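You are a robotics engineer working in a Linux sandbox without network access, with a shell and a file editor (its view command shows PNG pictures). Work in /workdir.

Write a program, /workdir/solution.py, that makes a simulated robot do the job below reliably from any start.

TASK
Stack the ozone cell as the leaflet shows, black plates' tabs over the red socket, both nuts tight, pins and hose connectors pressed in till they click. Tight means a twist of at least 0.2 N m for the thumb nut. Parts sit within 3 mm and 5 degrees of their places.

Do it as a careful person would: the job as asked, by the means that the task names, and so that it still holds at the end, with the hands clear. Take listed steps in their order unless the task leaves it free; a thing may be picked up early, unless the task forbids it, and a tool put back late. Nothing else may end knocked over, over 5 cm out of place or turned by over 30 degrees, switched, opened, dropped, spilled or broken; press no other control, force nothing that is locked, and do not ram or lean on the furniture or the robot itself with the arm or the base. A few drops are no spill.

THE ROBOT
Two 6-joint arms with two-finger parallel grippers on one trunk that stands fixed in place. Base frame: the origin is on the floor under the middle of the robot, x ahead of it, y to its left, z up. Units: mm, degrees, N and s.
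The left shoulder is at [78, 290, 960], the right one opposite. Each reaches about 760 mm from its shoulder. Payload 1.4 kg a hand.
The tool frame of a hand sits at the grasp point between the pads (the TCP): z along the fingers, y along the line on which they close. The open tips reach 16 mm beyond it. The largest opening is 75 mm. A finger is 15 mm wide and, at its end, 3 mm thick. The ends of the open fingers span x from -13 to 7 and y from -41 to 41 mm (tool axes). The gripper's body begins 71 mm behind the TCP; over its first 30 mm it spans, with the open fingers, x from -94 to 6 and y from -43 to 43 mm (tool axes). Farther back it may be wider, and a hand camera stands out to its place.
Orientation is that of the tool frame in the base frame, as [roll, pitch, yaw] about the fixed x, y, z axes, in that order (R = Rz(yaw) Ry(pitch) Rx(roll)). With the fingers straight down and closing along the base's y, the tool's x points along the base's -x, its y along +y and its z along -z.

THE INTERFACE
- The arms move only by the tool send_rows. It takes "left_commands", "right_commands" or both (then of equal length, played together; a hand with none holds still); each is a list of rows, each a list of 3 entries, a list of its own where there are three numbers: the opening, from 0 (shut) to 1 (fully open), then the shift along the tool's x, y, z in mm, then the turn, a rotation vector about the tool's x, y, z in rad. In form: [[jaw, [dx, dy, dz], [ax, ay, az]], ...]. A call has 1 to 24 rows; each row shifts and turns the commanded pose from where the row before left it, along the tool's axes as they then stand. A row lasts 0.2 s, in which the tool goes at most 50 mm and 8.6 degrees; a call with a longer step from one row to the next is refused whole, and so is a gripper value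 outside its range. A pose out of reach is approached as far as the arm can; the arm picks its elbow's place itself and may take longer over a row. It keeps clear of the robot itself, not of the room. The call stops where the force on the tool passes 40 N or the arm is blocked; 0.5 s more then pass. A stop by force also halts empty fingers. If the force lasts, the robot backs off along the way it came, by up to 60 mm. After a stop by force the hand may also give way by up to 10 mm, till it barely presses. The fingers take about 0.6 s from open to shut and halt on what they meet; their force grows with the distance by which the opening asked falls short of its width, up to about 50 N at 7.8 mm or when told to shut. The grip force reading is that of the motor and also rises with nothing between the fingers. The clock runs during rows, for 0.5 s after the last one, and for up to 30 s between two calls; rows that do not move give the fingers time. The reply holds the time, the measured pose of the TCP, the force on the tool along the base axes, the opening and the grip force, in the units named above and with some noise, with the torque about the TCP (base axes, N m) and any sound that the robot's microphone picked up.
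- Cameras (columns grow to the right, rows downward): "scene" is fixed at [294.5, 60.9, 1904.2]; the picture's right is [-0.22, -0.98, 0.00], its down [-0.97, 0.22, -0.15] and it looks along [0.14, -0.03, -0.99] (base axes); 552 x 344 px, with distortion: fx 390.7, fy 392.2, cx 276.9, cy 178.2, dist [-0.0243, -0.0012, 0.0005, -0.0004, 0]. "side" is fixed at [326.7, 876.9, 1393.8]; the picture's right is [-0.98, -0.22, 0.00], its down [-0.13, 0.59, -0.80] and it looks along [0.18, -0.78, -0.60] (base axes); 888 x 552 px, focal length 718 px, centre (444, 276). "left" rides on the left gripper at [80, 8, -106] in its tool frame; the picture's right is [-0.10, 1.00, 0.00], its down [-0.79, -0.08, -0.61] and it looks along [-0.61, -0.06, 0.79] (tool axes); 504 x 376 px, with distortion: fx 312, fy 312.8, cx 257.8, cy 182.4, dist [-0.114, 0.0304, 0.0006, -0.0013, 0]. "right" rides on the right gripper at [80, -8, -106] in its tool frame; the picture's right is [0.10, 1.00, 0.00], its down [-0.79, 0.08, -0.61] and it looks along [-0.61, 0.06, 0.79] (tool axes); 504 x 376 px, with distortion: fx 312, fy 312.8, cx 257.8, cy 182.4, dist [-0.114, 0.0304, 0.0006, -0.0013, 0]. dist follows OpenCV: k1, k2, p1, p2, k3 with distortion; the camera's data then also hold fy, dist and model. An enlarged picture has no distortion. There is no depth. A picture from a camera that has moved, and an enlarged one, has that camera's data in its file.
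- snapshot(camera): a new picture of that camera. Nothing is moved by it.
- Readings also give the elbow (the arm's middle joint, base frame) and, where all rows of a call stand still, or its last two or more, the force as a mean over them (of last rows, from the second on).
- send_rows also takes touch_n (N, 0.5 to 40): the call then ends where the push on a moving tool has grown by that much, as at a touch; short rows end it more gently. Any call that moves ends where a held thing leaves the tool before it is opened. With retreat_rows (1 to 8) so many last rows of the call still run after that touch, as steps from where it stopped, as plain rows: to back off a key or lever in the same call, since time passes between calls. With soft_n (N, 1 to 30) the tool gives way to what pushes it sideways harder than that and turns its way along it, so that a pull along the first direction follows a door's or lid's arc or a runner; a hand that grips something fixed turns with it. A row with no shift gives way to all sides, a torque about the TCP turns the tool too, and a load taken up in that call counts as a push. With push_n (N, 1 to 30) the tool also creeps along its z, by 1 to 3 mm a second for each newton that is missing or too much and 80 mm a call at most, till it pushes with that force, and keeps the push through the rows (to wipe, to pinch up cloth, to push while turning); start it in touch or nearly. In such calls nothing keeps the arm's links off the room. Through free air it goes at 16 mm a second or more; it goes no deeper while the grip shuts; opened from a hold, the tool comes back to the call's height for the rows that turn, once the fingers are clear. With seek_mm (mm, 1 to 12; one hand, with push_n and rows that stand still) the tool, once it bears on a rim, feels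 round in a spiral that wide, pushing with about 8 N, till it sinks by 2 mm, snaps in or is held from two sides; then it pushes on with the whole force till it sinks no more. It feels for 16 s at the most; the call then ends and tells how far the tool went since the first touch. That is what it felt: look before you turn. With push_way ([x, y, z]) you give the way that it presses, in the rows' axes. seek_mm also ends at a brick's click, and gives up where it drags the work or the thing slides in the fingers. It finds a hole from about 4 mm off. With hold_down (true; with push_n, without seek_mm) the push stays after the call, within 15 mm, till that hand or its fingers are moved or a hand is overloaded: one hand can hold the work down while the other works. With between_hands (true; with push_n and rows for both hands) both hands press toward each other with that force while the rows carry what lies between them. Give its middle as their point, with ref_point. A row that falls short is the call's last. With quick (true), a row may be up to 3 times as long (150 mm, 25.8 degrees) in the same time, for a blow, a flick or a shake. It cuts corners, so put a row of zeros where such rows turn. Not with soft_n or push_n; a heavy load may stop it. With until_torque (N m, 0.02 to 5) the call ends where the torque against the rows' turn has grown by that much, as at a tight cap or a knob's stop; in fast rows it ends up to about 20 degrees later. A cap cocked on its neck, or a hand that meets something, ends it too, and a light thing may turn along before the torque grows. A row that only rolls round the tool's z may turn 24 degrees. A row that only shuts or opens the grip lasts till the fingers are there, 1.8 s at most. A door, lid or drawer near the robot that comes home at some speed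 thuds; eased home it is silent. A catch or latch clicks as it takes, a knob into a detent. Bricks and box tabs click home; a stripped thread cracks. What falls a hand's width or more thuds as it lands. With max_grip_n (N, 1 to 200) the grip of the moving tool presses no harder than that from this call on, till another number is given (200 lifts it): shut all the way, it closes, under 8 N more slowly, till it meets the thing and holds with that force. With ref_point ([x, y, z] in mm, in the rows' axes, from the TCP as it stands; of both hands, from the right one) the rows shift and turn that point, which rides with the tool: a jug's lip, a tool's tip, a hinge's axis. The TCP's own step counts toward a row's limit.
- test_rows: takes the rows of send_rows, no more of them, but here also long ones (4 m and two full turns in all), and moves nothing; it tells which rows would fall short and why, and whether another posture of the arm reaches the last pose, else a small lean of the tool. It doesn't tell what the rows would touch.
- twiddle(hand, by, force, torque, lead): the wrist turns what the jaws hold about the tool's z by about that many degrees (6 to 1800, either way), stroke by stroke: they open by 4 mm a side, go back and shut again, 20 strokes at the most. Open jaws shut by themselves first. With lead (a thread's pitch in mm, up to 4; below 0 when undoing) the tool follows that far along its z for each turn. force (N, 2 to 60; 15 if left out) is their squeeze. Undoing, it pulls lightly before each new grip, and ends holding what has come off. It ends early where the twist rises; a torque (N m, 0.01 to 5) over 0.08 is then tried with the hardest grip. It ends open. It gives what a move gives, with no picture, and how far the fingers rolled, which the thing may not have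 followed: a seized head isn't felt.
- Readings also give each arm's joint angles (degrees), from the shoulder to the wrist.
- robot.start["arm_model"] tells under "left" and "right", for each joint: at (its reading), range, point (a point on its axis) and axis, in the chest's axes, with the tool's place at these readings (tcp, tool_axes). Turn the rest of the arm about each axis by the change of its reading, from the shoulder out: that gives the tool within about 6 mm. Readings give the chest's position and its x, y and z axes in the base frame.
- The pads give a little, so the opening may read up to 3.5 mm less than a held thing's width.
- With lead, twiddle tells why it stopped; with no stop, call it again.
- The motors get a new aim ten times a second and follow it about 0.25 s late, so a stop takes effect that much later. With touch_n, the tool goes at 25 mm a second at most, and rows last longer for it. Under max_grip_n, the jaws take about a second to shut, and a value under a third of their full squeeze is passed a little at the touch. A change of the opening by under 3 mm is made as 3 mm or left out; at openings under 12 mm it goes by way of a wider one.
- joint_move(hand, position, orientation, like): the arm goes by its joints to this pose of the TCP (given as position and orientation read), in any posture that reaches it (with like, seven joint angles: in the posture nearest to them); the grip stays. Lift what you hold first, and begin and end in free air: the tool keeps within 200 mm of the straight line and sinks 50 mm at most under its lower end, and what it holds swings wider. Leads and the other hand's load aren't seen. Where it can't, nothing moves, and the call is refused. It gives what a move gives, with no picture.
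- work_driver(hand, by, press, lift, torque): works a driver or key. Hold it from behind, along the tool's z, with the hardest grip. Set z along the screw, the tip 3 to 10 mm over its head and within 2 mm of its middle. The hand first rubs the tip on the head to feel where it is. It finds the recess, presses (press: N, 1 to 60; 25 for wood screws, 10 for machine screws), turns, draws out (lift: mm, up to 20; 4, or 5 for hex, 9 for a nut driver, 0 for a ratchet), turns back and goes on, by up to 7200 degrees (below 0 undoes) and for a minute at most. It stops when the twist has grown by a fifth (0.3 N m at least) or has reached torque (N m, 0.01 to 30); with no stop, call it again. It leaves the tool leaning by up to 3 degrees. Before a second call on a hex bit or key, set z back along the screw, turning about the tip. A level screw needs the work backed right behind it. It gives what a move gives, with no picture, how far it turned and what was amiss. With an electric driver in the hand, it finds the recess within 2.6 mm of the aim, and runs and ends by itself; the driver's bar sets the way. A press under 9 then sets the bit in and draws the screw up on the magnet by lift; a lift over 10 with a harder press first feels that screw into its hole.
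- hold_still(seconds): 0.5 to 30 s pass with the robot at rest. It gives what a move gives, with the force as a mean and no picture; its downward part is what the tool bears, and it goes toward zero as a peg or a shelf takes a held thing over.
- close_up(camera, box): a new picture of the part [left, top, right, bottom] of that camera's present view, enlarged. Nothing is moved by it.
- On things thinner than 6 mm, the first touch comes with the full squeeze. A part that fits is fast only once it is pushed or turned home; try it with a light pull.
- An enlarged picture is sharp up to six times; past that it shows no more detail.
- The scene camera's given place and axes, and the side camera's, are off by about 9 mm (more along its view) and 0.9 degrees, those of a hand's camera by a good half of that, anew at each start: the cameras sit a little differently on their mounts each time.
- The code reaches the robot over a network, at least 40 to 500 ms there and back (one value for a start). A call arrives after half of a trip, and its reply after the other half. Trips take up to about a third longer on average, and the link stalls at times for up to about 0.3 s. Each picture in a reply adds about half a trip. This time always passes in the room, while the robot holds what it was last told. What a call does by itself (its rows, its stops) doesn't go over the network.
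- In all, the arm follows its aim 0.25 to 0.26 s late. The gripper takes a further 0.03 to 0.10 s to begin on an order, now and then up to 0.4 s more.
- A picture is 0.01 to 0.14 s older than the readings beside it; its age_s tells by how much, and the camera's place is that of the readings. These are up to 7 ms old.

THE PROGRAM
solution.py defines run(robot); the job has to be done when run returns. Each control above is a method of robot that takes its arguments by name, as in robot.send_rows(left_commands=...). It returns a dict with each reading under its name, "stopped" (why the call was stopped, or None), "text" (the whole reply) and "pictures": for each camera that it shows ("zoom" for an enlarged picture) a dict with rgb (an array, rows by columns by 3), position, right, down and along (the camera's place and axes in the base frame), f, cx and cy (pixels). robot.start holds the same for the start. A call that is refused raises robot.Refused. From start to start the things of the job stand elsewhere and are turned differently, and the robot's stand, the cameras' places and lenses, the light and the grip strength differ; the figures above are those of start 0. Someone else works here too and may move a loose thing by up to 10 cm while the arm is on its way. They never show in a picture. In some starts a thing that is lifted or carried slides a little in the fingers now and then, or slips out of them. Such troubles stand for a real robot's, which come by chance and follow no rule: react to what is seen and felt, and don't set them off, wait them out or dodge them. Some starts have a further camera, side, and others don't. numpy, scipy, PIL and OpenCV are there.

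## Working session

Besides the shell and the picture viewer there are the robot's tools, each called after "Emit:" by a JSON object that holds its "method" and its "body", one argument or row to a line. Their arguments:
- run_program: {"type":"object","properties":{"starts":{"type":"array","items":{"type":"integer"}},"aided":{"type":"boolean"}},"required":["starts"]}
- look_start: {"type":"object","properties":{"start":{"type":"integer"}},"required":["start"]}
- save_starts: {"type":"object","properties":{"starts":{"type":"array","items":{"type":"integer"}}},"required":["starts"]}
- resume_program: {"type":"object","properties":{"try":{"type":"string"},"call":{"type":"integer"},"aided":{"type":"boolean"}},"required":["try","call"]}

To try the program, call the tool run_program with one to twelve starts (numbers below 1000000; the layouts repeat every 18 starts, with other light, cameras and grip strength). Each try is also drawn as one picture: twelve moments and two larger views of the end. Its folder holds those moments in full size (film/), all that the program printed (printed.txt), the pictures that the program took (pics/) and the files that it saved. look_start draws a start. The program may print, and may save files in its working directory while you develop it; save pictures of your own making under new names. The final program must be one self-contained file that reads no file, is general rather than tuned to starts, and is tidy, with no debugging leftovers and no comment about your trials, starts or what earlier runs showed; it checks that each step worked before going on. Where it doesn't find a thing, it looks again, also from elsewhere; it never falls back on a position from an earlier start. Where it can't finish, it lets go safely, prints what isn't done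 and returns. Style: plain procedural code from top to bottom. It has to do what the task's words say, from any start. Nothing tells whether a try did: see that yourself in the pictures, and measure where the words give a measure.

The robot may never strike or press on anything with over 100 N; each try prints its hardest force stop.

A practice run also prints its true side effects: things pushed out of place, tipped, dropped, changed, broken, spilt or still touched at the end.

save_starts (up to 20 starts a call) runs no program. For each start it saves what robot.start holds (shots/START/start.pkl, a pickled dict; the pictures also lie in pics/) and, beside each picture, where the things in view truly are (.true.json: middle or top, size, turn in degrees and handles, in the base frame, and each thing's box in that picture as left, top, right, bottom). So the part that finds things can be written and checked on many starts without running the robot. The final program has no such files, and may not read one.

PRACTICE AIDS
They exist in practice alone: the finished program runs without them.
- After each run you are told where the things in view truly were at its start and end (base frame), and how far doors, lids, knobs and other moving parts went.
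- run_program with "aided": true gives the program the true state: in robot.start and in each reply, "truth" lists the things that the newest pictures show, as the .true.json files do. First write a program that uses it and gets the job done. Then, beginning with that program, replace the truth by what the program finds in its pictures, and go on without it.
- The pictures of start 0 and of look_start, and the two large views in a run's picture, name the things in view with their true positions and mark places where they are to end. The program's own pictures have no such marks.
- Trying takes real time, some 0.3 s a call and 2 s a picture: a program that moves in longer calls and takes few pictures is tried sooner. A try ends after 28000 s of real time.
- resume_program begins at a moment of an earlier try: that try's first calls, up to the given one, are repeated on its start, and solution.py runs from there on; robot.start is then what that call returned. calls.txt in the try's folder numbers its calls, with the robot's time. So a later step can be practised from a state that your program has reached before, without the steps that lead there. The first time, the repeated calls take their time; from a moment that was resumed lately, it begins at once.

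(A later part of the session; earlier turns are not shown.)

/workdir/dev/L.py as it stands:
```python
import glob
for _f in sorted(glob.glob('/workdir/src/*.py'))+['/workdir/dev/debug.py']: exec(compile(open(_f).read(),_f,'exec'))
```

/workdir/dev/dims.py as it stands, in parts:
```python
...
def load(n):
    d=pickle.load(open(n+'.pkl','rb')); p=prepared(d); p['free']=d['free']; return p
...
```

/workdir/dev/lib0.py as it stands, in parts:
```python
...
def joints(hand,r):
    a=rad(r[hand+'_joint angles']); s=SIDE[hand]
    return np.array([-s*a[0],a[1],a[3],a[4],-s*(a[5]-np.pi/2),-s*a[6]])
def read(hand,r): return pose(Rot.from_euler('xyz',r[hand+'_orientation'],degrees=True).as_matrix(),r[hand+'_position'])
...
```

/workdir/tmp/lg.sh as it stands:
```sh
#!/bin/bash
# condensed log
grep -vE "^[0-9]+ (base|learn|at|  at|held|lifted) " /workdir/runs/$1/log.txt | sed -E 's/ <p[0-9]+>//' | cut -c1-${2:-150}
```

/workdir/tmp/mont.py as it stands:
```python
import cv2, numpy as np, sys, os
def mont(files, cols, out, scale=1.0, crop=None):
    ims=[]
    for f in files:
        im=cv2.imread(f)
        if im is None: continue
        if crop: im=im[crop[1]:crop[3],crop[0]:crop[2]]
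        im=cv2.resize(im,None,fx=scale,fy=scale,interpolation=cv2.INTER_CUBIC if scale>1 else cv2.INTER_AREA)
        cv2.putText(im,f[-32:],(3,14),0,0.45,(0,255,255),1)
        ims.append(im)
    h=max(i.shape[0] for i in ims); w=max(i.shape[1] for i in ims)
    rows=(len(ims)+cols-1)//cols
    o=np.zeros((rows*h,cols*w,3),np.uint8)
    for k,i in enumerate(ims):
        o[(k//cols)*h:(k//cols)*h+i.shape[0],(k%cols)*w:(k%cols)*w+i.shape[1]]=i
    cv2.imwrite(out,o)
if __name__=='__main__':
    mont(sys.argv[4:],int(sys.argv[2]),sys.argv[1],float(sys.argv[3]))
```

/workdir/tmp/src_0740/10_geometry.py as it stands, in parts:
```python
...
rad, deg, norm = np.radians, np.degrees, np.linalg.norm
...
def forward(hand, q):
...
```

```bash
cd /workdir; tmp/lg.sh 039_start2 170 | sed -n '/CK 11/,$p' | grep -v "^[0-9]* near" | cut -c1-140
```

```text
372 CK 11 clock 979.7 real 846
372 move 12 nut [393.6 184.9 739.9] l[w26 0/0>0/0 d0]
378 look nut (0.77 277 2.78) [393.6 185. 739.9]
380 down 0.43 [0.2 -0.3 0.4] (0.70 -0.10 1.90)
395 land 0 0.00 0.00 0.95 [61.6 0.5 85.2] tilt[-0.1 -0.7] F[-1. -0.4 2.4] 24.9
396 low 85.5 (2.90 -1.10 1.50)
407 stroke 0.00 179.6 [1.8 -0.5 1.9] (-1.10 1.50 0.00)
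414 stroke 0.50 179.8 [1.5 -0.7 3.7] (1.60 0.10 2.00)
421 stroke 1.00 179.2 [3.1 -1. 1.9] (-2.10 0.90 0.10)
428 stroke 1.50 179.4 [1.8 0. 2.3] (-3.50 2.70 -1.10)
435 stroke 1.99 179.3 [2.2 -0.5 2.9] (-2.00 0.40 1.20)
442 stroke 2.49 179.5 [2. 0.4 3.4] (-2.60 2.10 0.50)
449 stroke 2.99 179.2 [2.3 -0.8 2.5] (0.30 -0.10 2.20)
456 stroke 3.49 179.3 [1.8 -0.3 2. ] (-0.20 1.00 1.80)
463 stroke 3.99 179.5 [2.2 -0.2 1.8] (-1.00 0.90 -0.30)
470 stroke 4.49 179.7 [1.7 -0.1 2.7] (-5.00 0.90 0.90)
477 stroke 4.98 178.9 [2. -0.1 2.4] (-2.40 -0.20 0.20)
484 stroke 5.48 178.5 [1.3 -0.4 2.5] (-0.20 0.20 1.60)
490 TEXT stopped in row 13 (left hand): the torque grew by the amount asked; the commanded pose is now the measured one
491 twist 2.00 1.08 0.18
492 twist 3.50 1.98 0.20
493 twist 5.00 3.30 0.30
494 twist 6.50 3.90 0.40
495 twist 8.00 5.71 0.42
495 stroke 5.98 51.8 [-0.5 2.5 3. ] (0.20 -0.70 4.20)
498 CK 12 clock 1296.5 real 1206
498 move 13 nut [347.5 22.3 740.1] r[w26 -15/0>-15/0 d0]
505 look nut (0.76 281 3.20) [347.5 22.3 740.1]
508 down -0.79 [-0.7 -0.1 -0.8] (0.40 0.80 1.00)
521 land 0 0.00 0.00 0.18 [-61.3 -0.3 87.1] tilt[0.3 -0.2] F[-0.6 1.1 -0.1] 24.3
522 low 87.7 (1.20 -0.40 0.40)
532 stroke 0.00 135.3 [-2.1 -0.5 -1.5] (-3.20 -2.90 -0.10)
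537 stroke 0.38 134.6 [-3.2 -2.3 6.2] (-3.50 -2.90 1.00)
542 stroke 0.75 134.3 [-2.6 -1.3 4.5] (0.00 0.10 1.70)
547 stroke 1.12 134.4 [-3.4 -2.3 3.2] (-1.70 -2.70 0.80)
552 stroke 1.50 134.5 [-3. -1.8 3.6] (-2.00 -1.20 1.40)
557 stroke 1.87 134.5 [-2.9 -1.4 2.5] (-0.60 -1.80 0.70)
562 stroke 2.24 135.0 [-3. -1.8 2.9] (-4.00 -4.10 1.00)
567 stroke 2.62 134.3 [-2.9 -1.5 2.4] (-1.60 -2.90 0.50)
572 stroke 2.99 134.2 [-2.7 -1.4 3.5] (2.00 1.10 2.80)
577 stroke 3.36 134.8 [-2.5 -1. 2.5] (-3.70 -2.40 0.50)
582 stroke 3.74 134.7 [-2.6 -1.4 2.4] (-0.30 -1.70 0.80)
587 stroke 4.11 134.6 [-3.3 -2.1 1.5] (-0.60 -1.40 0.20)
592 stroke 4.49 134.3 [-2.7 -1.2 2.6] (0.00 -1.60 0.50)
597 stroke 4.86 134.2 [-2.7 -1.1 2.5] (-2.60 -1.40 1.40)
603 stroke 5.23 134.7 [-2.3 -1. 3.6] (-2.60 -3.50 1.10)
609 stroke 5.61 133.9 [-2.8 -1.5 3. ] (-2.40 -3.40 1.30)
614 TEXT stopped in row 22 (right hand): the torque grew by the amount asked; the commanded pose is now the measured one
615 twist 2.00 0.67 0.20
616 twist 3.50 1.16 0.40
617 twist 5.00 2.89 0.37
618 twist 6.50 4.49 0.38
619 twist 8.00 6.31 0.32
620 twist 9.50 8.14 0.27
620 stroke 5.98 97.4 [-0.8 -1.8 2.6] (-0.60 -3.20 0.10)
625 TEXT stopped in row 2 (right hand): the torque grew by the amount asked; the commanded pose is now the measured one
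626 twist 2.00 0.47 0.16
627 twist 3.50 1.67 0.16
628 twist 5.00 2.90 0.26
629 twist 6.50 3.97 0.26
630 twist 8.00 5.90 0.27
631 twist 9.50 7.48 0.15
631 stroke 6.25 8.75 [3.4 0.7 4.3] (1.70 0.90 -0.50)
636 TEXT stopped in row 3 (right hand): the torque grew by the amount asked; the commanded pose is now the measured one
637 twist 2.00 1.02 0.17
638 twist 3.50 1.89 0.23
639 twist 5.00 3.32 0.20
640 twist 6.50 4.95 0.13
641 twist 8.00 6.71 0.13
642 twist 9.50 7.91 0.13
642 stroke 6.27 9.26 [2.7 0.5 4.1] (2.90 0.80 0.10)
647 TEXT stopped in row 3 (right hand): the torque grew by the amount asked; the commanded pose is now the measured one
648 twist 2.00 0.72 0.07
649 twist 3.50 2.06 0.21
650 twist 5.00 3.20 0.15
651 twist 6.50 4.74 0.15
652 twist 8.00 6.35 0.20
653 twist 9.50 7.17 0.19
653 stroke 6.30 11.0 [2.4 0.4 4.8] (-0.70 -0.20 -0.40)
658 TEXT stopped in row 3 (right hand): the torque grew by the amount asked; the commanded pose is now the measured one
659 twist 2.00 1.32 0.15
660 twist 3.50 2.25 0.21
661 twist 5.00 3.66 0.19
662 twist 6.50 5.43 0.17
663 twist 8.00 6.67 0.17
664 twist 9.50 8.04 0.23
664 stroke 6.33 10.7 [2.6 0.9 3.7] (1.60 0.50 0.70)
667 TROUBLE the nut does not get tight
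685 TEXT stopped in row 3 (right hand): the torque grew by the amount asked; the commanded pose is now the measured one
686 twist 2.00 1.15 0.10
687 twist 3.50 2.52 0.08
688 twist 5.00 3.58 0.19
689 twist 6.50 5.52 0.26
690 twist 8.00 6.54 0.20
691 twist 9.50 7.85 0.18
691 stroke 0.00 11.6 [-2. 0.7 1.5] (2.60 0.10 -0.90)
696 TEXT stopped in row 2 (right hand): the torque grew by the amount asked; the commanded pose is now the measured one
697 twist 2.00 1.19 0.18
698 twist 3.50 2.69 0.16
699 twist 5.00 4.14 0.16
700 twist 6.50 5.79 0.08
701 twist 8.00 6.80 0.13
702 twist 9.50 7.77 0.18
702 stroke 0.03 10.1 [3.4 0.4 4.4] (3.10 1.10 0.20)
707 TEXT stopped in row 3 (right hand): the torque grew by the amount asked; the commanded pose is now the measured one
708 twist 2.00 0.85 0.17
709 twist 3.50 2.21 0.17
710 twist 5.00 3.41 0.14
711 twist 6.50 4.66 0.25
712 twist 8.00 6.47 0.24
713 twist 9.50 7.22 0.26
713 stroke 0.06 11.9 [3.3 0.5 4.2] (1.10 -0.10 -0.60)
718 TEXT stopped in row 3 (right hand): the torque grew by the amount asked; the commanded pose is now the measured one
719 twist 2.00 1.51 0.12
720 twist 3.50 3.01 0.12
721 twist 5.00 4.28 0.22
722 twist 6.50 5.99 0.14
723 twist 8.00 7.39 0.17
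724 twist 9.50 8.59 0.24
724 stroke 0.09 10.9 [2.6 -0.2 4.4] (3.00 0.00 -0.20)
729 TEXT stopped in row 3 (right hand): the torque grew by the amount asked; the commanded pose is now the measured one
730 twist 2.00 1.11 0.24
731 twist 3.50 2.46 0.18
732 twist 5.00 3.78 0.19
733 twist 6.50 4.93 0.16
734 twist 8.00 6.71 0.17
735 twist 9.50 7.80 0.35
735 stroke 0.12 11.1 [2.3 0.1 3.6] (3.80 1.50 1.70)
740 TEXT stopped in row 2 (right hand): the torque grew by the amount asked; the commanded pose is now the measured one
741 twist 2.00 0.82 0.13
742 twist 3.50 1.97 0.19
743 twist 5.00 3.43 0.20
744 twist 6.50 4.89 0.16
745 twist 8.00 6.35 0.27
746 twist 9.50 8.16 0.32
746 stroke 0.15 9.82 [3.2 0.6 3.8] (5.80 2.30 0.70)
751 TEXT stopped in row 2 (right hand): the torque grew by the amount asked; the commanded pose is now the measured one
752 twist 2.00 1.29 0.15
753 twist 3.50 2.44 0.18
754 twist 5.00 3.47 0.17
755 twist 6.50 5.28 0.18
756 twist 8.00 6.77 0.17
757 twist 9.50 8.35 0.21
757 stroke 0.18 10.4 [2.8 0.5 3.5] (3.90 2.30 0.60)
762 TEXT stopped in row 2 (right hand): the torque grew by the amount asked; the commanded pose is now the measured one
763 twist 2.00 0.91 0.16
764 twist 3.50 2.35 0.15
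765 twist 5.00 3.95 0.20
766 twist 6.50 5.31 0.23
767 twist 8.00 6.28 0.25
768 twist 9.50 8.02 0.22
768 stroke 0.21 9.89 [2.8 0.5 3.6] (1.70 0.70 -0.20)
773 TEXT stopped in row 2 (right hand): the torque grew by the amount asked; the commanded pose is now the measured one
774 twist 2.00 1.30 0.31
775 twist 3.50 2.80 0.23
776 twist 5.00 3.78 0.18
777 twist 6.50 5.53 0.24
778 twist 8.00 6.79 0.30
779 twist 9.50 8.20 0.21
779 stroke 0.24 10.2 [2.5 0.3 3.5] (2.70 0.30 1.60)
784 TEXT stopped in row 3 (right hand): the torque grew by the amount asked; the commanded pose is now the measured one
785 twist 2.00 1.07 0.15
786 twist 3.50 2.62 0.20
787 twist 5.00 3.77 0.15
788 twist 6.50 5.22 0.14
789 twist 8.00 6.80 0.14
790 twist 9.50 7.70 0.28
790 stroke 0.27 11.4 [2.9 0.9 3.5] (-0.20 -0.20 -1.20)
795 TEXT stopped in row 2 (right hand): the torque grew by the amount asked; the commanded pose is now the measured one
796 twist 2.00 1.15 0.19
797 twist 3.50 2.59 0.16
798 twist 5.00 3.57 0.21
799 twist 6.50 4.66 0.29
800 twist 8.00 6.27 0.32
801 twist 9.50 7.58 0.29
801 stroke 0.30 9.35 [2.4 0.6 3.3] (1.10 0.20 0.30)
806 TEXT stopped in row 2 (right hand): the torque grew by the amount asked; the commanded pose is now the measured one
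807 twist 2.00 0.89 0.18
808 twist 3.50 2.01 0.23
809 twist 5.00 3.47 0.24
810 twist 6.50 4.90 0.15
811 twist 8.00 6.09 0.20
812 twist 9.50 7.80 0.28
812 stroke 0.32 9.95 [2.6 0.4 3.7] (1.10 0.00 0.00)
817 TEXT stopped in row 2 (right hand): the torque grew by the amount asked; the commanded pose is now the measured one
818 twist 2.00 1.26 0.19
819 twist 3.50 2.41 0.13
820 twist 5.00 3.66 0.21
821 twist 6.50 5.10 0.33
822 twist 8.00 6.68 0.28
823 twist 9.50 7.93 0.31
823 stroke 0.35 9.49 [1.7 -0.2 3.8] (5.80 2.50 1.10)
828 TEXT stopped in row 2 (right hand): the torque grew by the amount asked; the commanded pose is now the measured one
829 twist 2.00 0.92 0.15
830 twist 3.50 2.71 0.25
831 twist 5.00 3.83 0.15
832 twist 6.50 5.14 0.16
833 twist 8.00 6.84 0.27
834 twist 9.50 8.36 0.20
834 stroke 0.38 10.4 [2.6 0.7 3.7] (2.40 1.30 0.90)
839 TEXT stopped in row 2 (right hand): the torque grew by the amount asked; the commanded pose is now the measured one
840 twist 2.00 1.08 0.11
841 twist 3.50 2.04 0.20
842 twist 5.00 3.22 0.20
843 twist 6.50 4.49 0.26
844 twist 8.00 6.09 0.24
845 twist 9.50 7.56 0.31
845 stroke 0.41 8.90 [2. 0. 3.6] (4.60 1.40 1.90)
850 TEXT stopped in row 2 (right hand): the torque grew by the amount asked; the commanded pose is now the measured one
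851 twist 2.00 0.66 0.16
852 twist 3.50 2.41 0.27
853 twist 5.00 3.43 0.27
854 twist 6.50 4.67 0.36
855 twist 8.00 6.29 0.21
856 twist 9.50 8.14 0.20
856 stroke 0.43 10.0 [2.2 0.4 2.8] (3.20 0.10 1.00)
861 TEXT stopped in row 3 (right hand): the torque grew by the amount asked; the commanded pose is now the measured one
862 twist 2.00 0.97 0.12
863 twist 3.50 2.27 0.17
864 twist 5.00 3.58 0.20
865 twist 6.50 5.11 0.16
866 twist 8.00 6.62 0.22
867 twist 9.50 8.06 0.24
867 stroke 0.46 10.9 [2.9 0.4 3.9] (1.80 1.30 1.10)
872 TEXT stopped in row 2 (right hand): the torque grew by the amount asked; the commanded pose is now the measured one
873 twist 2.00 1.11 0.13
874 twist 3.50 2.50 0.22
875 twist 5.00 3.66 0.14
876 twist 6.50 5.51 0.24
877 twist 8.00 6.66 0.19
878 twist 9.50 8.30 0.15
878 stroke 0.49 10.2 [2.2 0.1 4. ] (2.50 1.10 1.50)
883 TEXT stopped in row 3 (right hand): the torque grew by the amount asked; the commanded pose is now the measured one
884 twist 2.00 0.90 0.23
885 twist 3.50 2.05 0.19
886 twist 5.00 3.57 0.17
887 twist 6.50 5.02 0.16
888 twist 8.00 6.38 0.15
889 twist 9.50 7.43 0.19
889 stroke 0.52 10.5 [2.5 0.7 3.7] (0.80 1.10 1.60)
892 TROUBLE the nut does not get tight
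914 TEXT stopped in row 3 (right hand): the torque grew by the amount asked; the commanded pose is now the measured one
915 twist 2.00 0.92 0.19
916 twist 3.50 1.87 0.43
917 twist 5.00 2.67 0.54
917 stroke 0.00 16.1 [1.7 0.5 0.9] (3.50 1.00 0.30)
931 TEXT stopped in row 3 (left hand): the torque grew by the amount asked; the commanded pose is now the measured one
932 twist 2.00 0.54 0.21
933 twist 3.50 2.20 0.16
934 twist 5.00 3.19 0.30
935 twist 6.50 3.29 0.48
936 twist 8.00 4.11 0.61
936 stroke 0.00 8.15 [0.7 1.2 3. ] (-0.20 -2.30 1.50)
939 CK 13 clock 2069.7 real 2307
939 move 14 red pin [467.4 -401.9 746. ] r[w15 40/0>40/0 d0]
945 look red pin (0.95 113 5.26) [467.8 -401.2 745.9]
948 down 0.67 [-0.1 1. 0.7] (0.10 -0.80 0.70)
955 tip
957 over [97.8 2.2 105.6] tilt[0.2 -0.4] F[-2.8 3.3 -0.6] 
962 land 0 0.00 0.00 0.10 [97.5 1.2 35. ] tilt[0.6 -0.5] F[1.2 -0.6 0.2] 13.7
963 up 0 0 [97.3 0.1 37.4] tilt[0.5 -0.2] F[0.4 -0.2 -2.1]
964 peck [100.4 -2. 25.4] tilt[-0.3 0.6] F[-0.2 0.9 2.3] 
965 up 0 0 [98.5 -0. 38. ] tilt[0.2 0.1] F[-0.5 -0.3 -0.5]
966 peck [100.3 -1.4 25.4] tilt[-0.1 0.4] F[-0.3 1.3 3.1] 
967 up 1.50 0.00 [99.5 -0.5 39.9] tilt[0.2 0. ] F[-0.5 0.3 -1.6]
968 peck [100.9 -1.6 25.6] tilt[-0.2 0.4] F[-1. 0.4 2. ] 
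969 up -0.75 1.30 [97.2 -0.9 37.7] tilt[0.3 0.1] F[0.2 -0.1 -1.3]
970 peck [97.4 -1.3 24.2] tilt[0. 0.3] F[-0.2 0.6 1. ] 
971 up 0 0 [96.6 -1.3 25.1] tilt[0.3 0.1] F[-1.5 2.3 0.2]
972 peck [97.4 -1.9 15.6] tilt[0.2 0.2] F[-0.1 0. -0. ] 
973 push 4 [96.4 -1.4 13.9] tilt[0.2 0. ] F[-0.5 1.5 3.7]
974 push 8 [96.2 -0.4 11.8] tilt[0.2 -0.2] F[0.8 -0.7 9.7]
975 push 11 [95.8 0.5 10.1] tilt[0.4 -0.3] F[0.6 1.8 10.9]
976 push 0 [96.7 -2.6 14.7] tilt[-0. 0.] F[-2.6 3.7 1.7]
978 left False [502.2 140.7 754.1] 
978 press red pin 3.28 l[w15 10/0>10/0 d0]
984 look red pin (0.83 123 1.07) [502.5 141.5 754.1]
988 down -1.37 [0.1 1.1 -1.4] (-2.10 0.80 0.20)
989 gripped [99.6 0.2 11. ] tilt[0. 0.2] F[0.1 1.3 0.9] 
990 push 4 [100.4 0.4 10.5] tilt[-0. -0.3] F[0. 1.2 3.5]
991 push 8 [100.6 1. 9.9] tilt[0.1 -0.5] F[-0.8 -1. 9.4]
992 push 11 [100.8 1.2 9.4] tilt[0.1 -0.5] F[0.2 0.5 12.1]
993 TEXT heard: snap
993 push 14 [101. 1.5 8. ] tilt[0.1 -0.5] F[0.9 1.8 13.6]
994 push 0 [100. 0.5 9.8] tilt[0.3 -0.3] F[0.9 3.9 1.5]
996 left True [502. 140.3 753.1] 
996 CK 14 clock 2218.2 real 2439
996 move 15 black pin [512. -394.1 746. ] r[w15 15/0>15/0 d0]
1001 look black pin (0.96 118 4.70) [513.9 -396.6 745.9]
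1005 down -1.26 [0.2 -0.1 -1.3] (-1.10 1.40 -0.70)
1012 tip
1014 over [-99.6 0.2 105.9] tilt[0.3 -0.2] F[-1.8 3.5 -2.7] 
1018 land 0 0.00 0.00 0.34 [-99.3 1.8 43.4] tilt[0.5 -0.7] F[-0.3 -0.1 2.1] 13.7
1019 up 0 0 [-99. 0.9 45.5] tilt[0.4 -0.4] F[1.2 -1.9 -0.6]
1020 peck [-97.6 -0.1 21.9] tilt[0.1 -0. ] F[0.3 0.2 1.4] 
1021 up 0 0 [-98.7 1.1 25.1] tilt[0.3 -0.2] F[-0.4 0.7 -0.1]
1022 peck [-96.9 0.5 12.4] tilt[-0.1 -0. ] F[-0. -1. 2.7] 
1023 push 4 [-97. 1.3 11.7] tilt[0.1 -0.1] F[-0.5 2.1 3.9]
1024 push 8 [-97.2 1.1 10.5] tilt[0.2 -0.2] F[-0. -0.5 9.1]
1025 push 11 [-97. 1.6 9.5] tilt[0.2 -0.2] F[0.7 0.7 12.2]
1026 TEXT heard: snap
1026 push 14 [-97.4 1.7 7.8] tilt[0.3 -0.2] F[0.8 -1.7 15.2]
1027 push 0 [-96.7 0.2 11.1] tilt[0.2 0.2] F[-0.8 0.9 2.1]
1029 left True [502. -56.9 753.2] 
1029 CK 15 clock 2299.0 real 2516
1029 move 16 connector [621.6 -349.4 744.4] r[w16 26/13>-35/0 d0]
1034 look connector (0.31 249 1.20) [621.6 -349.4 744.4]
1034 TROUBLE the connector is not where it was
1043 move 16 connector [610.6 -309.8 748. ] r[w16 45/0>45/0 d0]@382,-115,748
1048 look connector (0.57 292 2.44) [610.5 -313. 747.2]
1052 down -0.19 [0.7 0.5 -0.2] (-0.20 0.20 2.30)
1064 move 16 connector [383.5 -117.3 748. ] l[w16 45/0>-45/0 d0]
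1071 look connector (0.47 260 0.37) [383.5 -117.3 748. ]
1071 TROUBLE the connector is not where it was
1081 move 16 connector [384.8 -71.9 748. ] r[w16 -30/0>60/0 d0]
1086 look connector (0.66 383 0.34) [383.8 -71.6 746.7]
1089 down 0.17 [-3.1 -0.6 0.2] (-0.50 0.70 0.50)
1098 over [18.8 2. 107.2] tilt[0.7 0.1] F[-0.6 0.1 -0.8] 
1103 land 0 0.00 0.00 0.41 [21.8 -0.6 74.5] tilt[0.3 0.5] F[-1.2 -0.3 2.1] 14.4
1104 push 3 [22.2 -0.7 74.5] tilt[0.5 0.4] F[-0.1 -2.7 2.5]
1105 push 6 [21.7 -0.9 72.9] tilt[0.9 0.2] F[-0.4 -1.4 6.2]
1106 push 8 [21.5 -0.6 71.5] tilt[0.9 0. ] F[-0.3 -2.9 9.4]
1107 push 0 [23.3 -1. 74.2] tilt[0. 0.5] F[-2. 2.9 2.3]
1114 land 1 0.75 0.25 0.26 [22.1 0.1 73.2] tilt[0.3 0.2] F[-0.8 0.2 0.9] 14.4
1115 push 3 [21.6 0.3 71.6] tilt[0.6 -0. ] F[1.4 -2. 1.9]
1116 push 6 [20.9 0.2 65.9] tilt[1.4 0.5] F[0.8 -0.9 5.9]
1117 push 8 [20.3 0.2 63.5] tilt[1.4 0.4] F[-0.2 -1.5 8.3]
1118 push 0 [22. 0.3 66.5] tilt[0.2 0.2] F[-1.1 3.5 2.7]
1119 push 6 [21.2 0.2 65.2] tilt[0.6 0.2] F[0.5 -1.4 4.8]
1120 push 10 [20.8 0.9 62.8] tilt[1.2 0.2] F[-0.6 -1.7 10. ]
1121 push 12 [20.9 1.4 60.6] tilt[1.2 0.2] F[-0.7 -0.8 15. ]
1122 push 14 [20.5 2. 58.3] tilt[1. -0.1] F[-0.7 1.6 16. ]
1123 push 0 [22.3 0.3 63.6] tilt[0. 0.1] F[-1.7 4. 1.5]
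1125 left False [501.8 63.3 807.7] 
1125 press connector 18.8 l[w12 15/0>15/0 d0]
1132 look connector (0.68 268 2.33) [501.6 63.2 806.2]
1134 down -3.77 [-2. 0.2 -3.8] (-2.20 0.60 0.10)
1135 gripped [21.3 -1.1 63.9] tilt[-0.6 0.3] F[0.7 2. 1.2] 
1136 push 4 [21.8 -0.9 63.6] tilt[0.2 0.5] F[-0.6 -1.6 4.2]
1137 TEXT heard: snap
1137 push 8 [21.8 -0.4 61.5] tilt[0.1 0.2] F[1.2 1.2 5.5]
1138 push 0 [21.3 -0.8 62.6] tilt[0.2 0.4] F[-1.6 -2.4 1.4]
1140 left True [501.7 63.3 804.6] 
1140 CK 16 clock 2567.6 real 2781
1140 move 17 connector [434.9 -458.8 748.4] r[w16 -10/0>80/0 d0]
1146 look connector (0.69 371 2.16) [432.4 -460.6 748. ]
1150 down -0.24 [1.2 -0.4 -0.2] (1.40 -0.80 3.00)
1158 over [-21.3 -0.9 108.4] tilt[0.1 0.5] F[0. 0. 0.8] 
1163 land 0 0.00 0.00 0.49 [-18.8 0.6 74.1] tilt[0.1 0.4] F[0.4 0.5 1. ] 14.6
1164 push 3 [-17.9 1.8 72.8] tilt[-0.1 0.1] F[2.6 -2.9 1.5]
1165 push 6 [-17.2 2.1 69.4] tilt[-0.1 -0.3] F[0.2 -1.9 3.9]
1166 push 8 [-16.6 2.5 63.8] tilt[0.1 -0.3] F[0.4 0. 7.7]
1167 push 0 [-18.4 0.9 67.1] tilt[-0.5 0.3] F[-2.2 1.4 1.3]
1168 push 6 [-17.2 2. 65.6] tilt[-0.3 -0. ] F[1.1 -1.6 3. ]
1169 push 10 [-16.6 3. 62.3] tilt[-0. -0.3] F[0.7 -0.9 9.1]
1170 push 12 [-17.2 2.7 59.5] tilt[0.1 -0.1] F[-0.9 1.2 12.4]
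1171 push 14 [-17. 2.6 57.9] tilt[-0.1 0.3] F[-1. 2.4 14.3]
1172 push 0 [-18.4 0.6 65. ] tilt[-0.9 1.4] F[-1.6 2.1 2.2]
1174 left False [502.1 23.1 807.4] 
1174 press connector 25.6 l[w12 20/0>20/0 d0]
1181 look connector (0.65 276 1.11) [502.5 22.6 807.2]
1183 down -0.33 [-0.4 -0.1 -0.3] (-0.10 -0.10 1.30)
1184 gripped [-17.7 -0.3 63.8] tilt[-0.6 -0.3] F[1.4 2.5 0.3] 
1185 push 4 [-17.7 0.1 63.9] tilt[0. 0.4] F[-0.6 -2.7 4.1]
1186 push 8 [-17. 0.4 63. ] tilt[0.2 0.2] F[0.5 0.6 4.4]
1187 push 11 [-16.9 0.8 62. ] tilt[0.2 0.2] F[-0.9 0.2 9.5]
1188 push 14 [-16.8 1.5 60.6] tilt[0.1 -0. ] F[0.1 0.5 12.3]
1189 TEXT heard: snap
1189 push 17 [-15.9 2.4 55.6] tilt[-0.1 -0.3] F[-0.4 1. 14.6]
1190 push 0 [-18.2 -0.4 58.8] tilt[0.3 0.3] F[1.2 1.6 2.6]
1192 left True [501.7 23.3 804.4] 
1192 CK 17 clock 2690.5 real 2913
```

```bash
cd /workdir; cat > tmp/nut.py <<'E'
import sys,re
L=open(f'/workdir/runs/{sys.argv[1]}/log.txt').read().split('\n'); tw=[]; n=0; out=[]
for l in L:
    p=l.split()
    if len(p)<2: continue
    if p[1]=='twist': tw.append(float(p[-1]))
    elif p[1]=='stroke':
        n+=1
        if tw and (n<int(sys.argv[2]) or n%8==0): print(l[:60],tw)
        tw=[]
    elif 'heard' in l or p[1] in('TROUBLE','low','CK') and n or ' nut ' in l and p[1]=='move': print(l[:130])
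E
python3 tmp/nut.py 039_start8 20 | cut -c1-130; echo; python3 tmp/nut.py 039_start4 40 | cut -c1-130 | head -20
```

```text
356 move 12 nut [366.7 -3.9 739.9] l[w26 0/0>0/0 d0]
473 stroke 5.99 49.4 [-0.6 0.6 2.2] (-2.00 -0.70 1.00) [0.27, 0.51, 0.65]
476 CK 12 clock 1181.9 real 1209
476 move 13 nut [330.7 98.8 740.1] l[w26 0/0>0/0 d0]
502 low 85.9 (2.50 -1.80 0.60)
672 stroke 0.12 10.1 [2.4 0.1 1.9] (-2.00 0.70 1.30) [0.12, 0.13, 0.11, 0.32, 0.25, 0.24]
760 stroke 0.33 10.1 [3. 0.2 1.6] (-1.10 0.10 0.30) [0.12, 0.12, 0.21, 0.29, 0.24, 0.21]
785 TROUBLE the nut does not get tight
865 stroke 0.12 8.36 [-1.6 1.1 2.1] (-3.00 1.60 -0.30) [0.16, 0.21, 0.22, 0.34, 0.4, 0.34]
959 stroke 0.09 9.94 [1.9 0.6 2.6] (-1.00 1.20 3.10) [0.13, 0.2, 0.22, 0.25, 0.24, 0.2]
1047 stroke 0.30 9.44 [1.5 0.5 1.9] (-1.40 0.50 1.00) [0.08, 0.12, 0.14, 0.17, 0.28, 0.17]
1094 TROUBLE the nut does not get tight
1158 stroke 0.05 9.61 [1.7 0.4 4. ] (-2.20 0.40 2.30) [0.14, 0.17, 0.12, 0.14, 0.24, 0.22]
1246 stroke 0.26 9.41 [1.4 0.5 1.7] (-2.20 -0.60 1.30) [0.11, 0.18, 0.24, 0.29, 0.25, 0.22]
1304 TROUBLE the nut does not get tight
1353 stroke 0.05 9.23 [-0.4 -0.6 3.3] (-2.70 0.40 0.90) [0.16, 0.24, 0.22, 0.42, 0.4, 0.33]
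1440 stroke 0.23 6.31 [-0.3 -0.3 2.4] (-2.50 2.90 1.20) [0.16, 0.18, 0.25, 0.43, 0.41]
1535 stroke 0.18 9.35 [1.4 0.5 2.1] (-1.60 0.50 1.20) [0.06, 0.11, 0.2, 0.12, 0.16, 0.21]
1623 stroke 0.40 9.55 [0.2 0.6 2.4] (-1.60 -1.20 1.90) [0.11, 0.15, 0.27, 0.32, 0.21, 0.18]
1626 TROUBLE the nut does not get tight
1728 stroke 0.16 8.21 [-0.9 0.4 1.3] (-0.20 1.30 1.90) [0.21, 0.22, 0.25, 0.44, 0.36, 0.29]
1816 stroke 0.35 8.45 [-1.1 0.5 2.6] (2.20 -1.00 2.30) [0.15, 0.23, 0.21, 0.4, 0.34, 0.34]
1819 TROUBLE the nut does not get tight
1923 stroke 0.16 8.53 [-0.2 -0.2 2.1] (-1.90 2.40 0.30) [0.17, 0.21, 0.2, 0.38, 0.33, 0.38]
2015 stroke 0.16 9.59 [1.9 0.9 2. ] (-1.60 0.30 1.10) [0.06, 0.14, 0.13, 0.2, 0.27, 0.21]
2103 stroke 0.38 10.1 [2. 0.9 2.4] (-2.40 1.20 2.00) [0.09, 0.08, 0.13, 0.15, 0.25, 0.22]
2117 TROUBLE the nut does not get tight

356 move 12 nut [284.7 109.3 739.9] l[w26 0/0>0/0 d0]
478 stroke 5.98 45.1 [-1.3 1.1 3.7] (-1.20 1.10 3.50) [0.33, 0.44]
481 CK 12 clock 1259.5 real 1179
481 move 13 nut [278. 214.4 739.9] l[w26 0/0>0/0 d0]
511 low 85.4 (2.50 -3.10 0.50)
609 stroke 5.99 114.1 [-1.5 0.9 2.6] (2.20 -1.80 -0.30) [0.09, 0.31, 0.5]
626 stroke 0.00 12.7 [-0.5 0.6 1.7] (-1.90 -0.90 0.20) [0.08, 0.18, 0.45, 0.55]
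629 CK 13 clock 1631.9 real 1673
683 TROUBLE the pin does not find its socket
707 TROUBLE no red pin can be reached
716 TROUBLE no red pin can be reached
725 TROUBLE no red pin can be reached
734 TROUBLE no red pin can be reached
743 TROUBLE no red pin can be reached
```

```bash
cd /workdir; cat > dev/j1.py <<'E'
exec(open('/workdir/dev/L.py').read())
import sys
np.set_printoptions(precision=2,suppress=True,linewidth=200)
J=pickle.load(open(f'runs/{sys.argv[1]}/joints.pkl','rb'))
for a,b in zip(sys.argv[2::2],sys.argv[3::2]):
  for n,h,q,trim,way,push,r,F,M,w,held in J:
    if int(a)<=n<=int(b): T=forward(h,r); print(n,h[0],'lag',deg(q-r),'q6 %.0f lean %.0f'%(deg(r[5]),deg(np.arccos(-T[2,2]))),F,M,w)
  print()
E
python3 dev/j1.py 039_start8 468 473 664 672; python3 dev/j1.py 039_start2 657 664 913 917; tail -3 runs/039_start8/calls.txt | cut -c1-200; grep -n "^670\b" runs/039_start8/calls.txt | cut -c1-400
```

```text
468 l lag [ 0.02 -0.11  0.35 -0.22  0.05  0.07] q6 -106 lean 2 [1.1, 0.1, 0.4] [-0.03, 0.02, -0.04] 42.6
469 l lag [-0.03  0.11 -0.07 -0.08 -0.08  0.02] q6 -106 lean 2 [2.3, -0.7, 0.6] [0.1, 0.26, 0.02] 24.4
470 l lag [ -9.92  -0.83   1.96  -1.48  -0.55 121.83] q6 -58 lean 2 [0.2, 1.2, -0.5] [-0.29, -0.15, 0.1] 24.4
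471 l lag [-0.21  0.19  0.11 -0.45 -0.49  1.09] q6 -58 lean 2 [2.7, -0.5, 5.4] [0.12, 0.11, 0.27] 24.4
472 l lag [-0.27  0.38 -0.22 -0.31 -0.49  2.43] q6 -58 lean 2 [-1.0, 0.4, 3.1] [-0.07, 0.04, 0.51] 24.4
473 l lag [-0.36  0.51 -0.45 -0.26 -0.59  3.54] q6 -57 lean 2 [-2.0, -0.7, 1.0] [0.08, 0.1, 0.65] 24.4


657 r lag [ 0.12 -0.59  1.23 -1.05  0.08  0.47] q6 -73 lean 21 [0.6, -0.1, 1.8] [-0.01, -0.13, -0.01] 24.9
658 r lag [  4.21  -1.42   3.47  -3.97  37.04 134.02] q6 -70 lean 22 [-3.8, -2.9, -2.8] [0.16, -0.26, -0.05] 24.7
659 r lag [ 0.04  0.51 -0.12 -0.15  0.19  0.74] q6 -69 lean 22 [3.6, 2.4, 0.8] [-0.21, 0.33, 0.15] 24.7
660 r lag [-0.    0.14  0.55 -0.79  0.26  1.3 ] q6 -68 lean 22 [-1.7, -0.8, -2.2] [0.04, -0.14, 0.21] 24.5
661 r lag [-0.06  0.13  0.57 -0.7   0.37  1.31] q6 -66 lean 22 [3.0, 2.1, 2.2] [-0.03, 0.0, 0.19] 24.5
662 r lag [-0.09  0.22  0.39 -0.49  0.44  0.97] q6 -64 lean 22 [3.0, 0.3, 0.5] [-0.01, 0.04, 0.17] 24.3
663 r lag [-0.14  0.41  0.01 -0.22  0.45  1.19] q6 -63 lean 23 [3.0, 1.1, 1.3] [0.02, 0.1, 0.17] 24.3
664 r lag [-0.16  0.43 -0.02 -0.26  0.51  1.29] q6 -61 lean 23 [1.6, 0.5, 0.7] [0.0, 0.21, 0.23] 24.3

913 r lag [-0.05  0.03 -0.15  0.11 -0.04 -0.07] q6 -74 lean 26 [-2.2, -1.4, 0.6] [0.2, -0.18, -0.04] 25.1
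914 r lag [  7.4    8.16 -15.73  16.72  46.61 140.71] q6 -59 lean 27 [-2.3, -1.4, -1.2] [0.06, -0.1, -0.02] 24.5
915 r lag [ 0.07  0.02  0.03 -0.16  0.31  1.2 ] q6 -59 lean 27 [-1.5, -0.2, -2.0] [0.01, -0.28, 0.19] 24.5
916 r lag [-0.04 -0.24  0.65 -0.81  0.31  1.67] q6 -57 lean 27 [3.0, 1.1, -0.6] [-0.06, 0.16, 0.43] 24.5
917 r lag [-0.15 -0.44  1.04 -1.22  0.41  2.3 ] q6 -56 lean 27 [3.5, 1.0, 0.3] [0.02, 0.13, 0.54] 24.5

2118 3211.2 s send_rows
2119 3216.0 s send_rows
2120 3218.9 s send_rows
670:670 1565.1 s send_rows
```

```bash
cd /workdir; head -12 runs/039_start11/log.txt | cut -c1-150; cd runs/039_start11; ls p0*.jpg | head -12; python3 ../../tmp/mont.py ../../tmp/a.png 3 0.6 $(ls p0*.jpg | head -9)
```

```text
13 learn left 2 [1.1 -0.6 -0.8 2.1 -0. -0.4] <p013>
16 learn left 3 [1.2 -0.1 -0.6 1.8 0.1 -0.1] <p016>
20 learn left 3 [1.2 -0.3 -0.8 1.7 0.1 -0.2] <p020>
23 learn left 4 [2. 1.2 -1.8 -0.6 0.4 0.6] <p023>
29 learn right 0 [0. 0. 0. 0. 0. 0.] <p029>
32 learn right 1 [-1.7 -0.3 0.8 0.1 0.8 1.7] <p032>
34 learn right 2 [-2.3 -0.4 1.3 2.3 -0. 0.6] <p034>
37 learn right 7 [-2.4 -1. 0.8 3.3 -1. 0. ] <p037>
37 CK start clock 98.5 real 94
37 move 0 gasket [458.9 449.3 757. ] l[w10 10/0>10/0 d5]
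42 look gasket (0.61 224 7.25) [459.9 449.1 756.7] <p042>
44 down 9.58 [0.7 1.3 9.6] (0.80 0.50 6.30)
p013.jpg
p016.jpg
p020.jpg
p023.jpg
p029.jpg
p032.jpg
p034.jpg
p037.jpg
p042.jpg
p056.jpg
p071.jpg
p085.jpg
```

View /workdir/tmp/a.png

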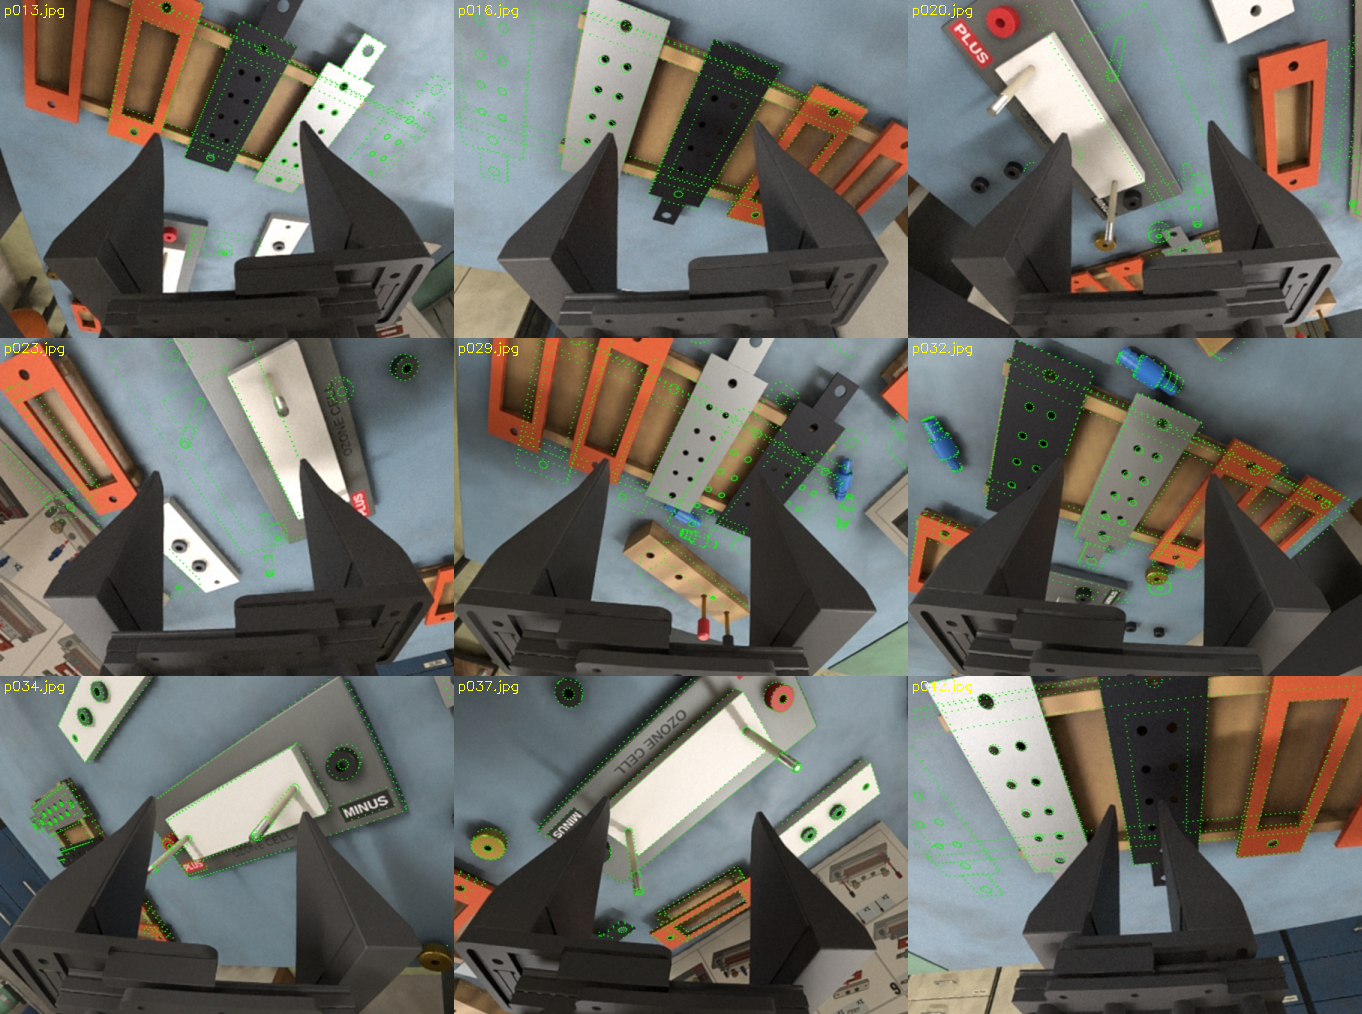

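```bash
cd /workdir; tmp/lg.sh 039_start10 120 | grep -v " near\| TEXT" | head -70; grep -n "heard" runs/039_start10/log.txt | cut -c1-200
```

```text
37 CK start clock 86.6 real 118
37 move 0 gasket [512.6 457.1 756.8] l[w10 10/0>10/0 d4]
42 look gasket (0.96 263 0.87) [512.6 456.8 756.7]
44 down -1.63 [-1.9 0.3 -1.6] (-0.70 -0.30 0.10)
58 land 0 0.00 0.00 1.12 [0.9 0.8 86.6] tilt[-0.2 -0.8] F[-0.8 -1.9 0.1] 8.70
60 ledge 0 0 0 75.9 (0.90 -1.10 4.00)
62 ledge 0 3 0 75.5 (0.20 1.40 4.50)
64 ledge 0 -3 0 74.6 (2.30 -0.60 3.80)
66 ledge 3 0 0 74.6 (-0.30 1.10 3.30)
68 ledge -3 0 0 75.5 (1.20 -0.20 4.50)
70 ledge 0 0 2 75.4 (2.70 -0.10 6.40)
72 ledge 0 0 -2 75.5 (1.30 -0.60 4.90)
72 TROUBLE the gasket sticks on the studs
89 move 0 gasket [511.2 458. 757. ] l[w10 5/0>5/0 d4]
93 look gasket (0.98 268 0.30) [510.8 457.3 756.9]
95 down -0.83 [-2.2 0.2 -0.8] (-1.30 -0.30 -0.20)
107 land 0 0.00 0.00 0.49 [-1. -0.5 97.5] tilt[0.4 0. ] F[0.8 1.7 3.8] 8.70
112 land 1 0.25 0.25 0.43 [2.1 0.7 82.2] tilt[-0.4 -1.3] F[0.9 2.3 -0.5] 8.70
114 ledge 0 0 0 72.1 (0.00 0.60 1.30)
115 low 24.0 33.4 (-0.50 0.00 0.00) 8.70
118 set 0.97 [-1.6 -0. 0.8 -2. -0.7 -0.2]
118 CK 0 clock 294.4 real 297
118 move 1 black plate [593.2 475.7 756.8] l-drag83(l35,o66)
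122 look black plate (0.93 202 6.18) [593. 475.8 756.7]
125 drag 18.2 [3.9 2.7 5.9] (3.90 1.20 -0.30)
126 drag 36.4 [4.3 1.4 5.6] (1.80 0.20 0.20)
127 drag 54.6 [3.5 0.1 4.8] (1.60 0.30 0.40)
128 drag 72.8 [5.7 0.6 4.5] (3.00 -0.20 0.70)
129 drag 91.0 [5.8 1.6 4.3] (3.10 0.10 0.40)
131 move 1 black plate [512.2 456.9 756.7] l[w52 0/0>0/0 d7]
134 look black plate (0.84 262 1.69) [513.3 455.3 756.5]
137 down -0.73 [-0.8 1.1 -0.7] (-1.10 -0.90 -0.20)
138 TROUBLE the fingers missed the black plate
148 move 1 black plate [513.3 455.3 756.5] l[w52 0/0>0/0 d7]
152 look black plate (0.88 282 1.25) [518.4 456.5 756.4]
155 down -0.87 [-0.5 -1.2 -0.9] (-1.70 -1.00 0.40)
156 TROUBLE the left arm was stopped: stopped in row 1 (left hand): the held thing left the tool; the commanded pose is 
168 move 1 black plate [518.4 456.5 756.4] l[w52 0/0>0/0 d7]
173 look black plate (0.87 268 1.32) [525.4 458.5 756.4]
175 down -0.67 [-0.8 0.2 -0.7] (-0.60 -0.90 1.00)
177 TROUBLE the left arm was stopped: stopped in row 3 (left hand): the held thing left the tool; the commanded pose is 
188 move 1 black plate [530.4 459.2 757. ] l[w52 0/0>0/0 d7]
192 look black plate (0.90 282 3.35) [530.8 459.6 756.7]
194 down -2.79 [-1.7 -0.3 -2.8] (-2.10 -0.50 0.50)
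200 TROUBLE the black plate does not show in the fingers
220 move 1 black plate [514.7 458.8 757. ] l[w52 0/0>0/0 d7]
225 look black plate (0.88 276 1.56) [515.6 457.8 756.8]
229 down -1.65 [-0.1 -0.1 -1.7] (-0.20 -1.10 0.40)
231 TROUBLE the left arm was stopped: stopped in row 4 (left hand): the held thing left the tool; the commanded pose is 
242 move 1 black plate [522.5 460.1 757. ] l[w52 0/0>0/0 d7]
246 look black plate (0.87 285 1.89) [522.8 460.4 756.8]
248 down -0.93 [-1.9 0.7 -0.9] (-1.30 -0.30 0.90)
249 TROUBLE the fingers missed the black plate
```

```bash
cd /workdir; cat > dev/j2.py <<'E'
exec(open('/workdir/dev/L.py').read())
import sys
np.set_printoptions(precision=1,suppress=True,linewidth=200)
J=pickle.load(open(f'runs/{sys.argv[1]}/joints.pkl','rb'))
for a,b in zip(sys.argv[2::2],sys.argv[3::2]):
  for n,h,q,trim,way,push,r,F,M,w,held in J:
    if int(a)<=n<=int(b): T=forward(h,r); print(n,h[0],T[:3,3],'lean %.0f'%(deg(np.arccos(-T[2,2]))),F,w)
  print()
E
ls runs/039_start10 | grep -v "^p[0-9]"; cd runs/039_start10; python3 ../../tmp/mont.py ../../tmp/a.png 3 0.6 p134.jpg p152.jpg p173.jpg p192.jpg p19[7-9].jpg p20*.jpg p225.jpg; grep TEXT log.txt | cut -c1-250 | head
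```

```text
calls.txt
ck_0.pkl
ck_start.pkl
film
film.png
joints.pkl
log.txt
pics
printed.txt
solution.py
156 TEXT stopped in row 1 (left hand): the held thing left the tool; the commanded pose is now the measured one
177 TEXT stopped in row 3 (left hand): the held thing left the tool; the commanded pose is now the measured one
231 TEXT stopped in row 4 (left hand): the held thing left the tool; the commanded pose is now the measured one[ WARN:0@0.029] global loadsave.cpp:275 findDecoder imread_('p19[7-9].jpg'): can't open/read file: check file path/integrity
```

```bash
cd /workdir/runs/039_start10; python3 ../../tmp/mont.py ../../tmp/a.png 3 0.6 p134.jpg p152.jpg p173.jpg p192.jpg p200.jpg p225.jpg; ls pics | head -3; cd ../..; python3 - <<'E'
import pickle
exec(open('/workdir/dev/L.py').read())
for s in (2,4,8,10):
    S_,A,T,c=pickle.load(open(f'runs/039_start{s}/ck_0.pkl','rb'))
    print(s,[(h,(A[h]['mount'][:3,3]).round(1), deg(S_['x'][A[h]['slot']:][:6]).round(1)) for h in A])
E
```

```text
000_left.json
000_left.png
000_right.json
2 [('left', array([  81.6,    4.2, -100. ]), array([ 0.1, -0.2,  0.2, -1.3, -0.5,  0.6])), ('right', array([  76.4,   -7.8, -102.7]), array([-0. , -0.6,  0.1,  3.1,  0.1, -0.4]))]
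4 [('left', array([  77.4,    7.8, -105.2]), array([-0.1,  0.1,  0. , -2.3, -0.3,  0.3])), ('right', array([  82. ,   -5.6, -111.9]), array([-0.9,  0. , -0.1,  2.4, -2.1,  2.6]))]
8 [('left', array([  76.7,    1.6, -105.4]), array([ 0.2,  0.4, -0.6,  2.3, -0.3,  0.4])), ('right', array([  83. ,  -10.4, -101.8]), array([ 0.1,  0.2, -0.7,  0.8,  1. ,  2.3]))]
10 [('left', array([ 79.2,  18.6, -96.8]), array([-0.3,  0. , -0.1,  0.5, -0.6,  1.2])), ('right', array([  72.1,  -10. , -102. ]), array([-0.3,  0.2,  1. , -1.1, -1.3, -0.2]))]
```

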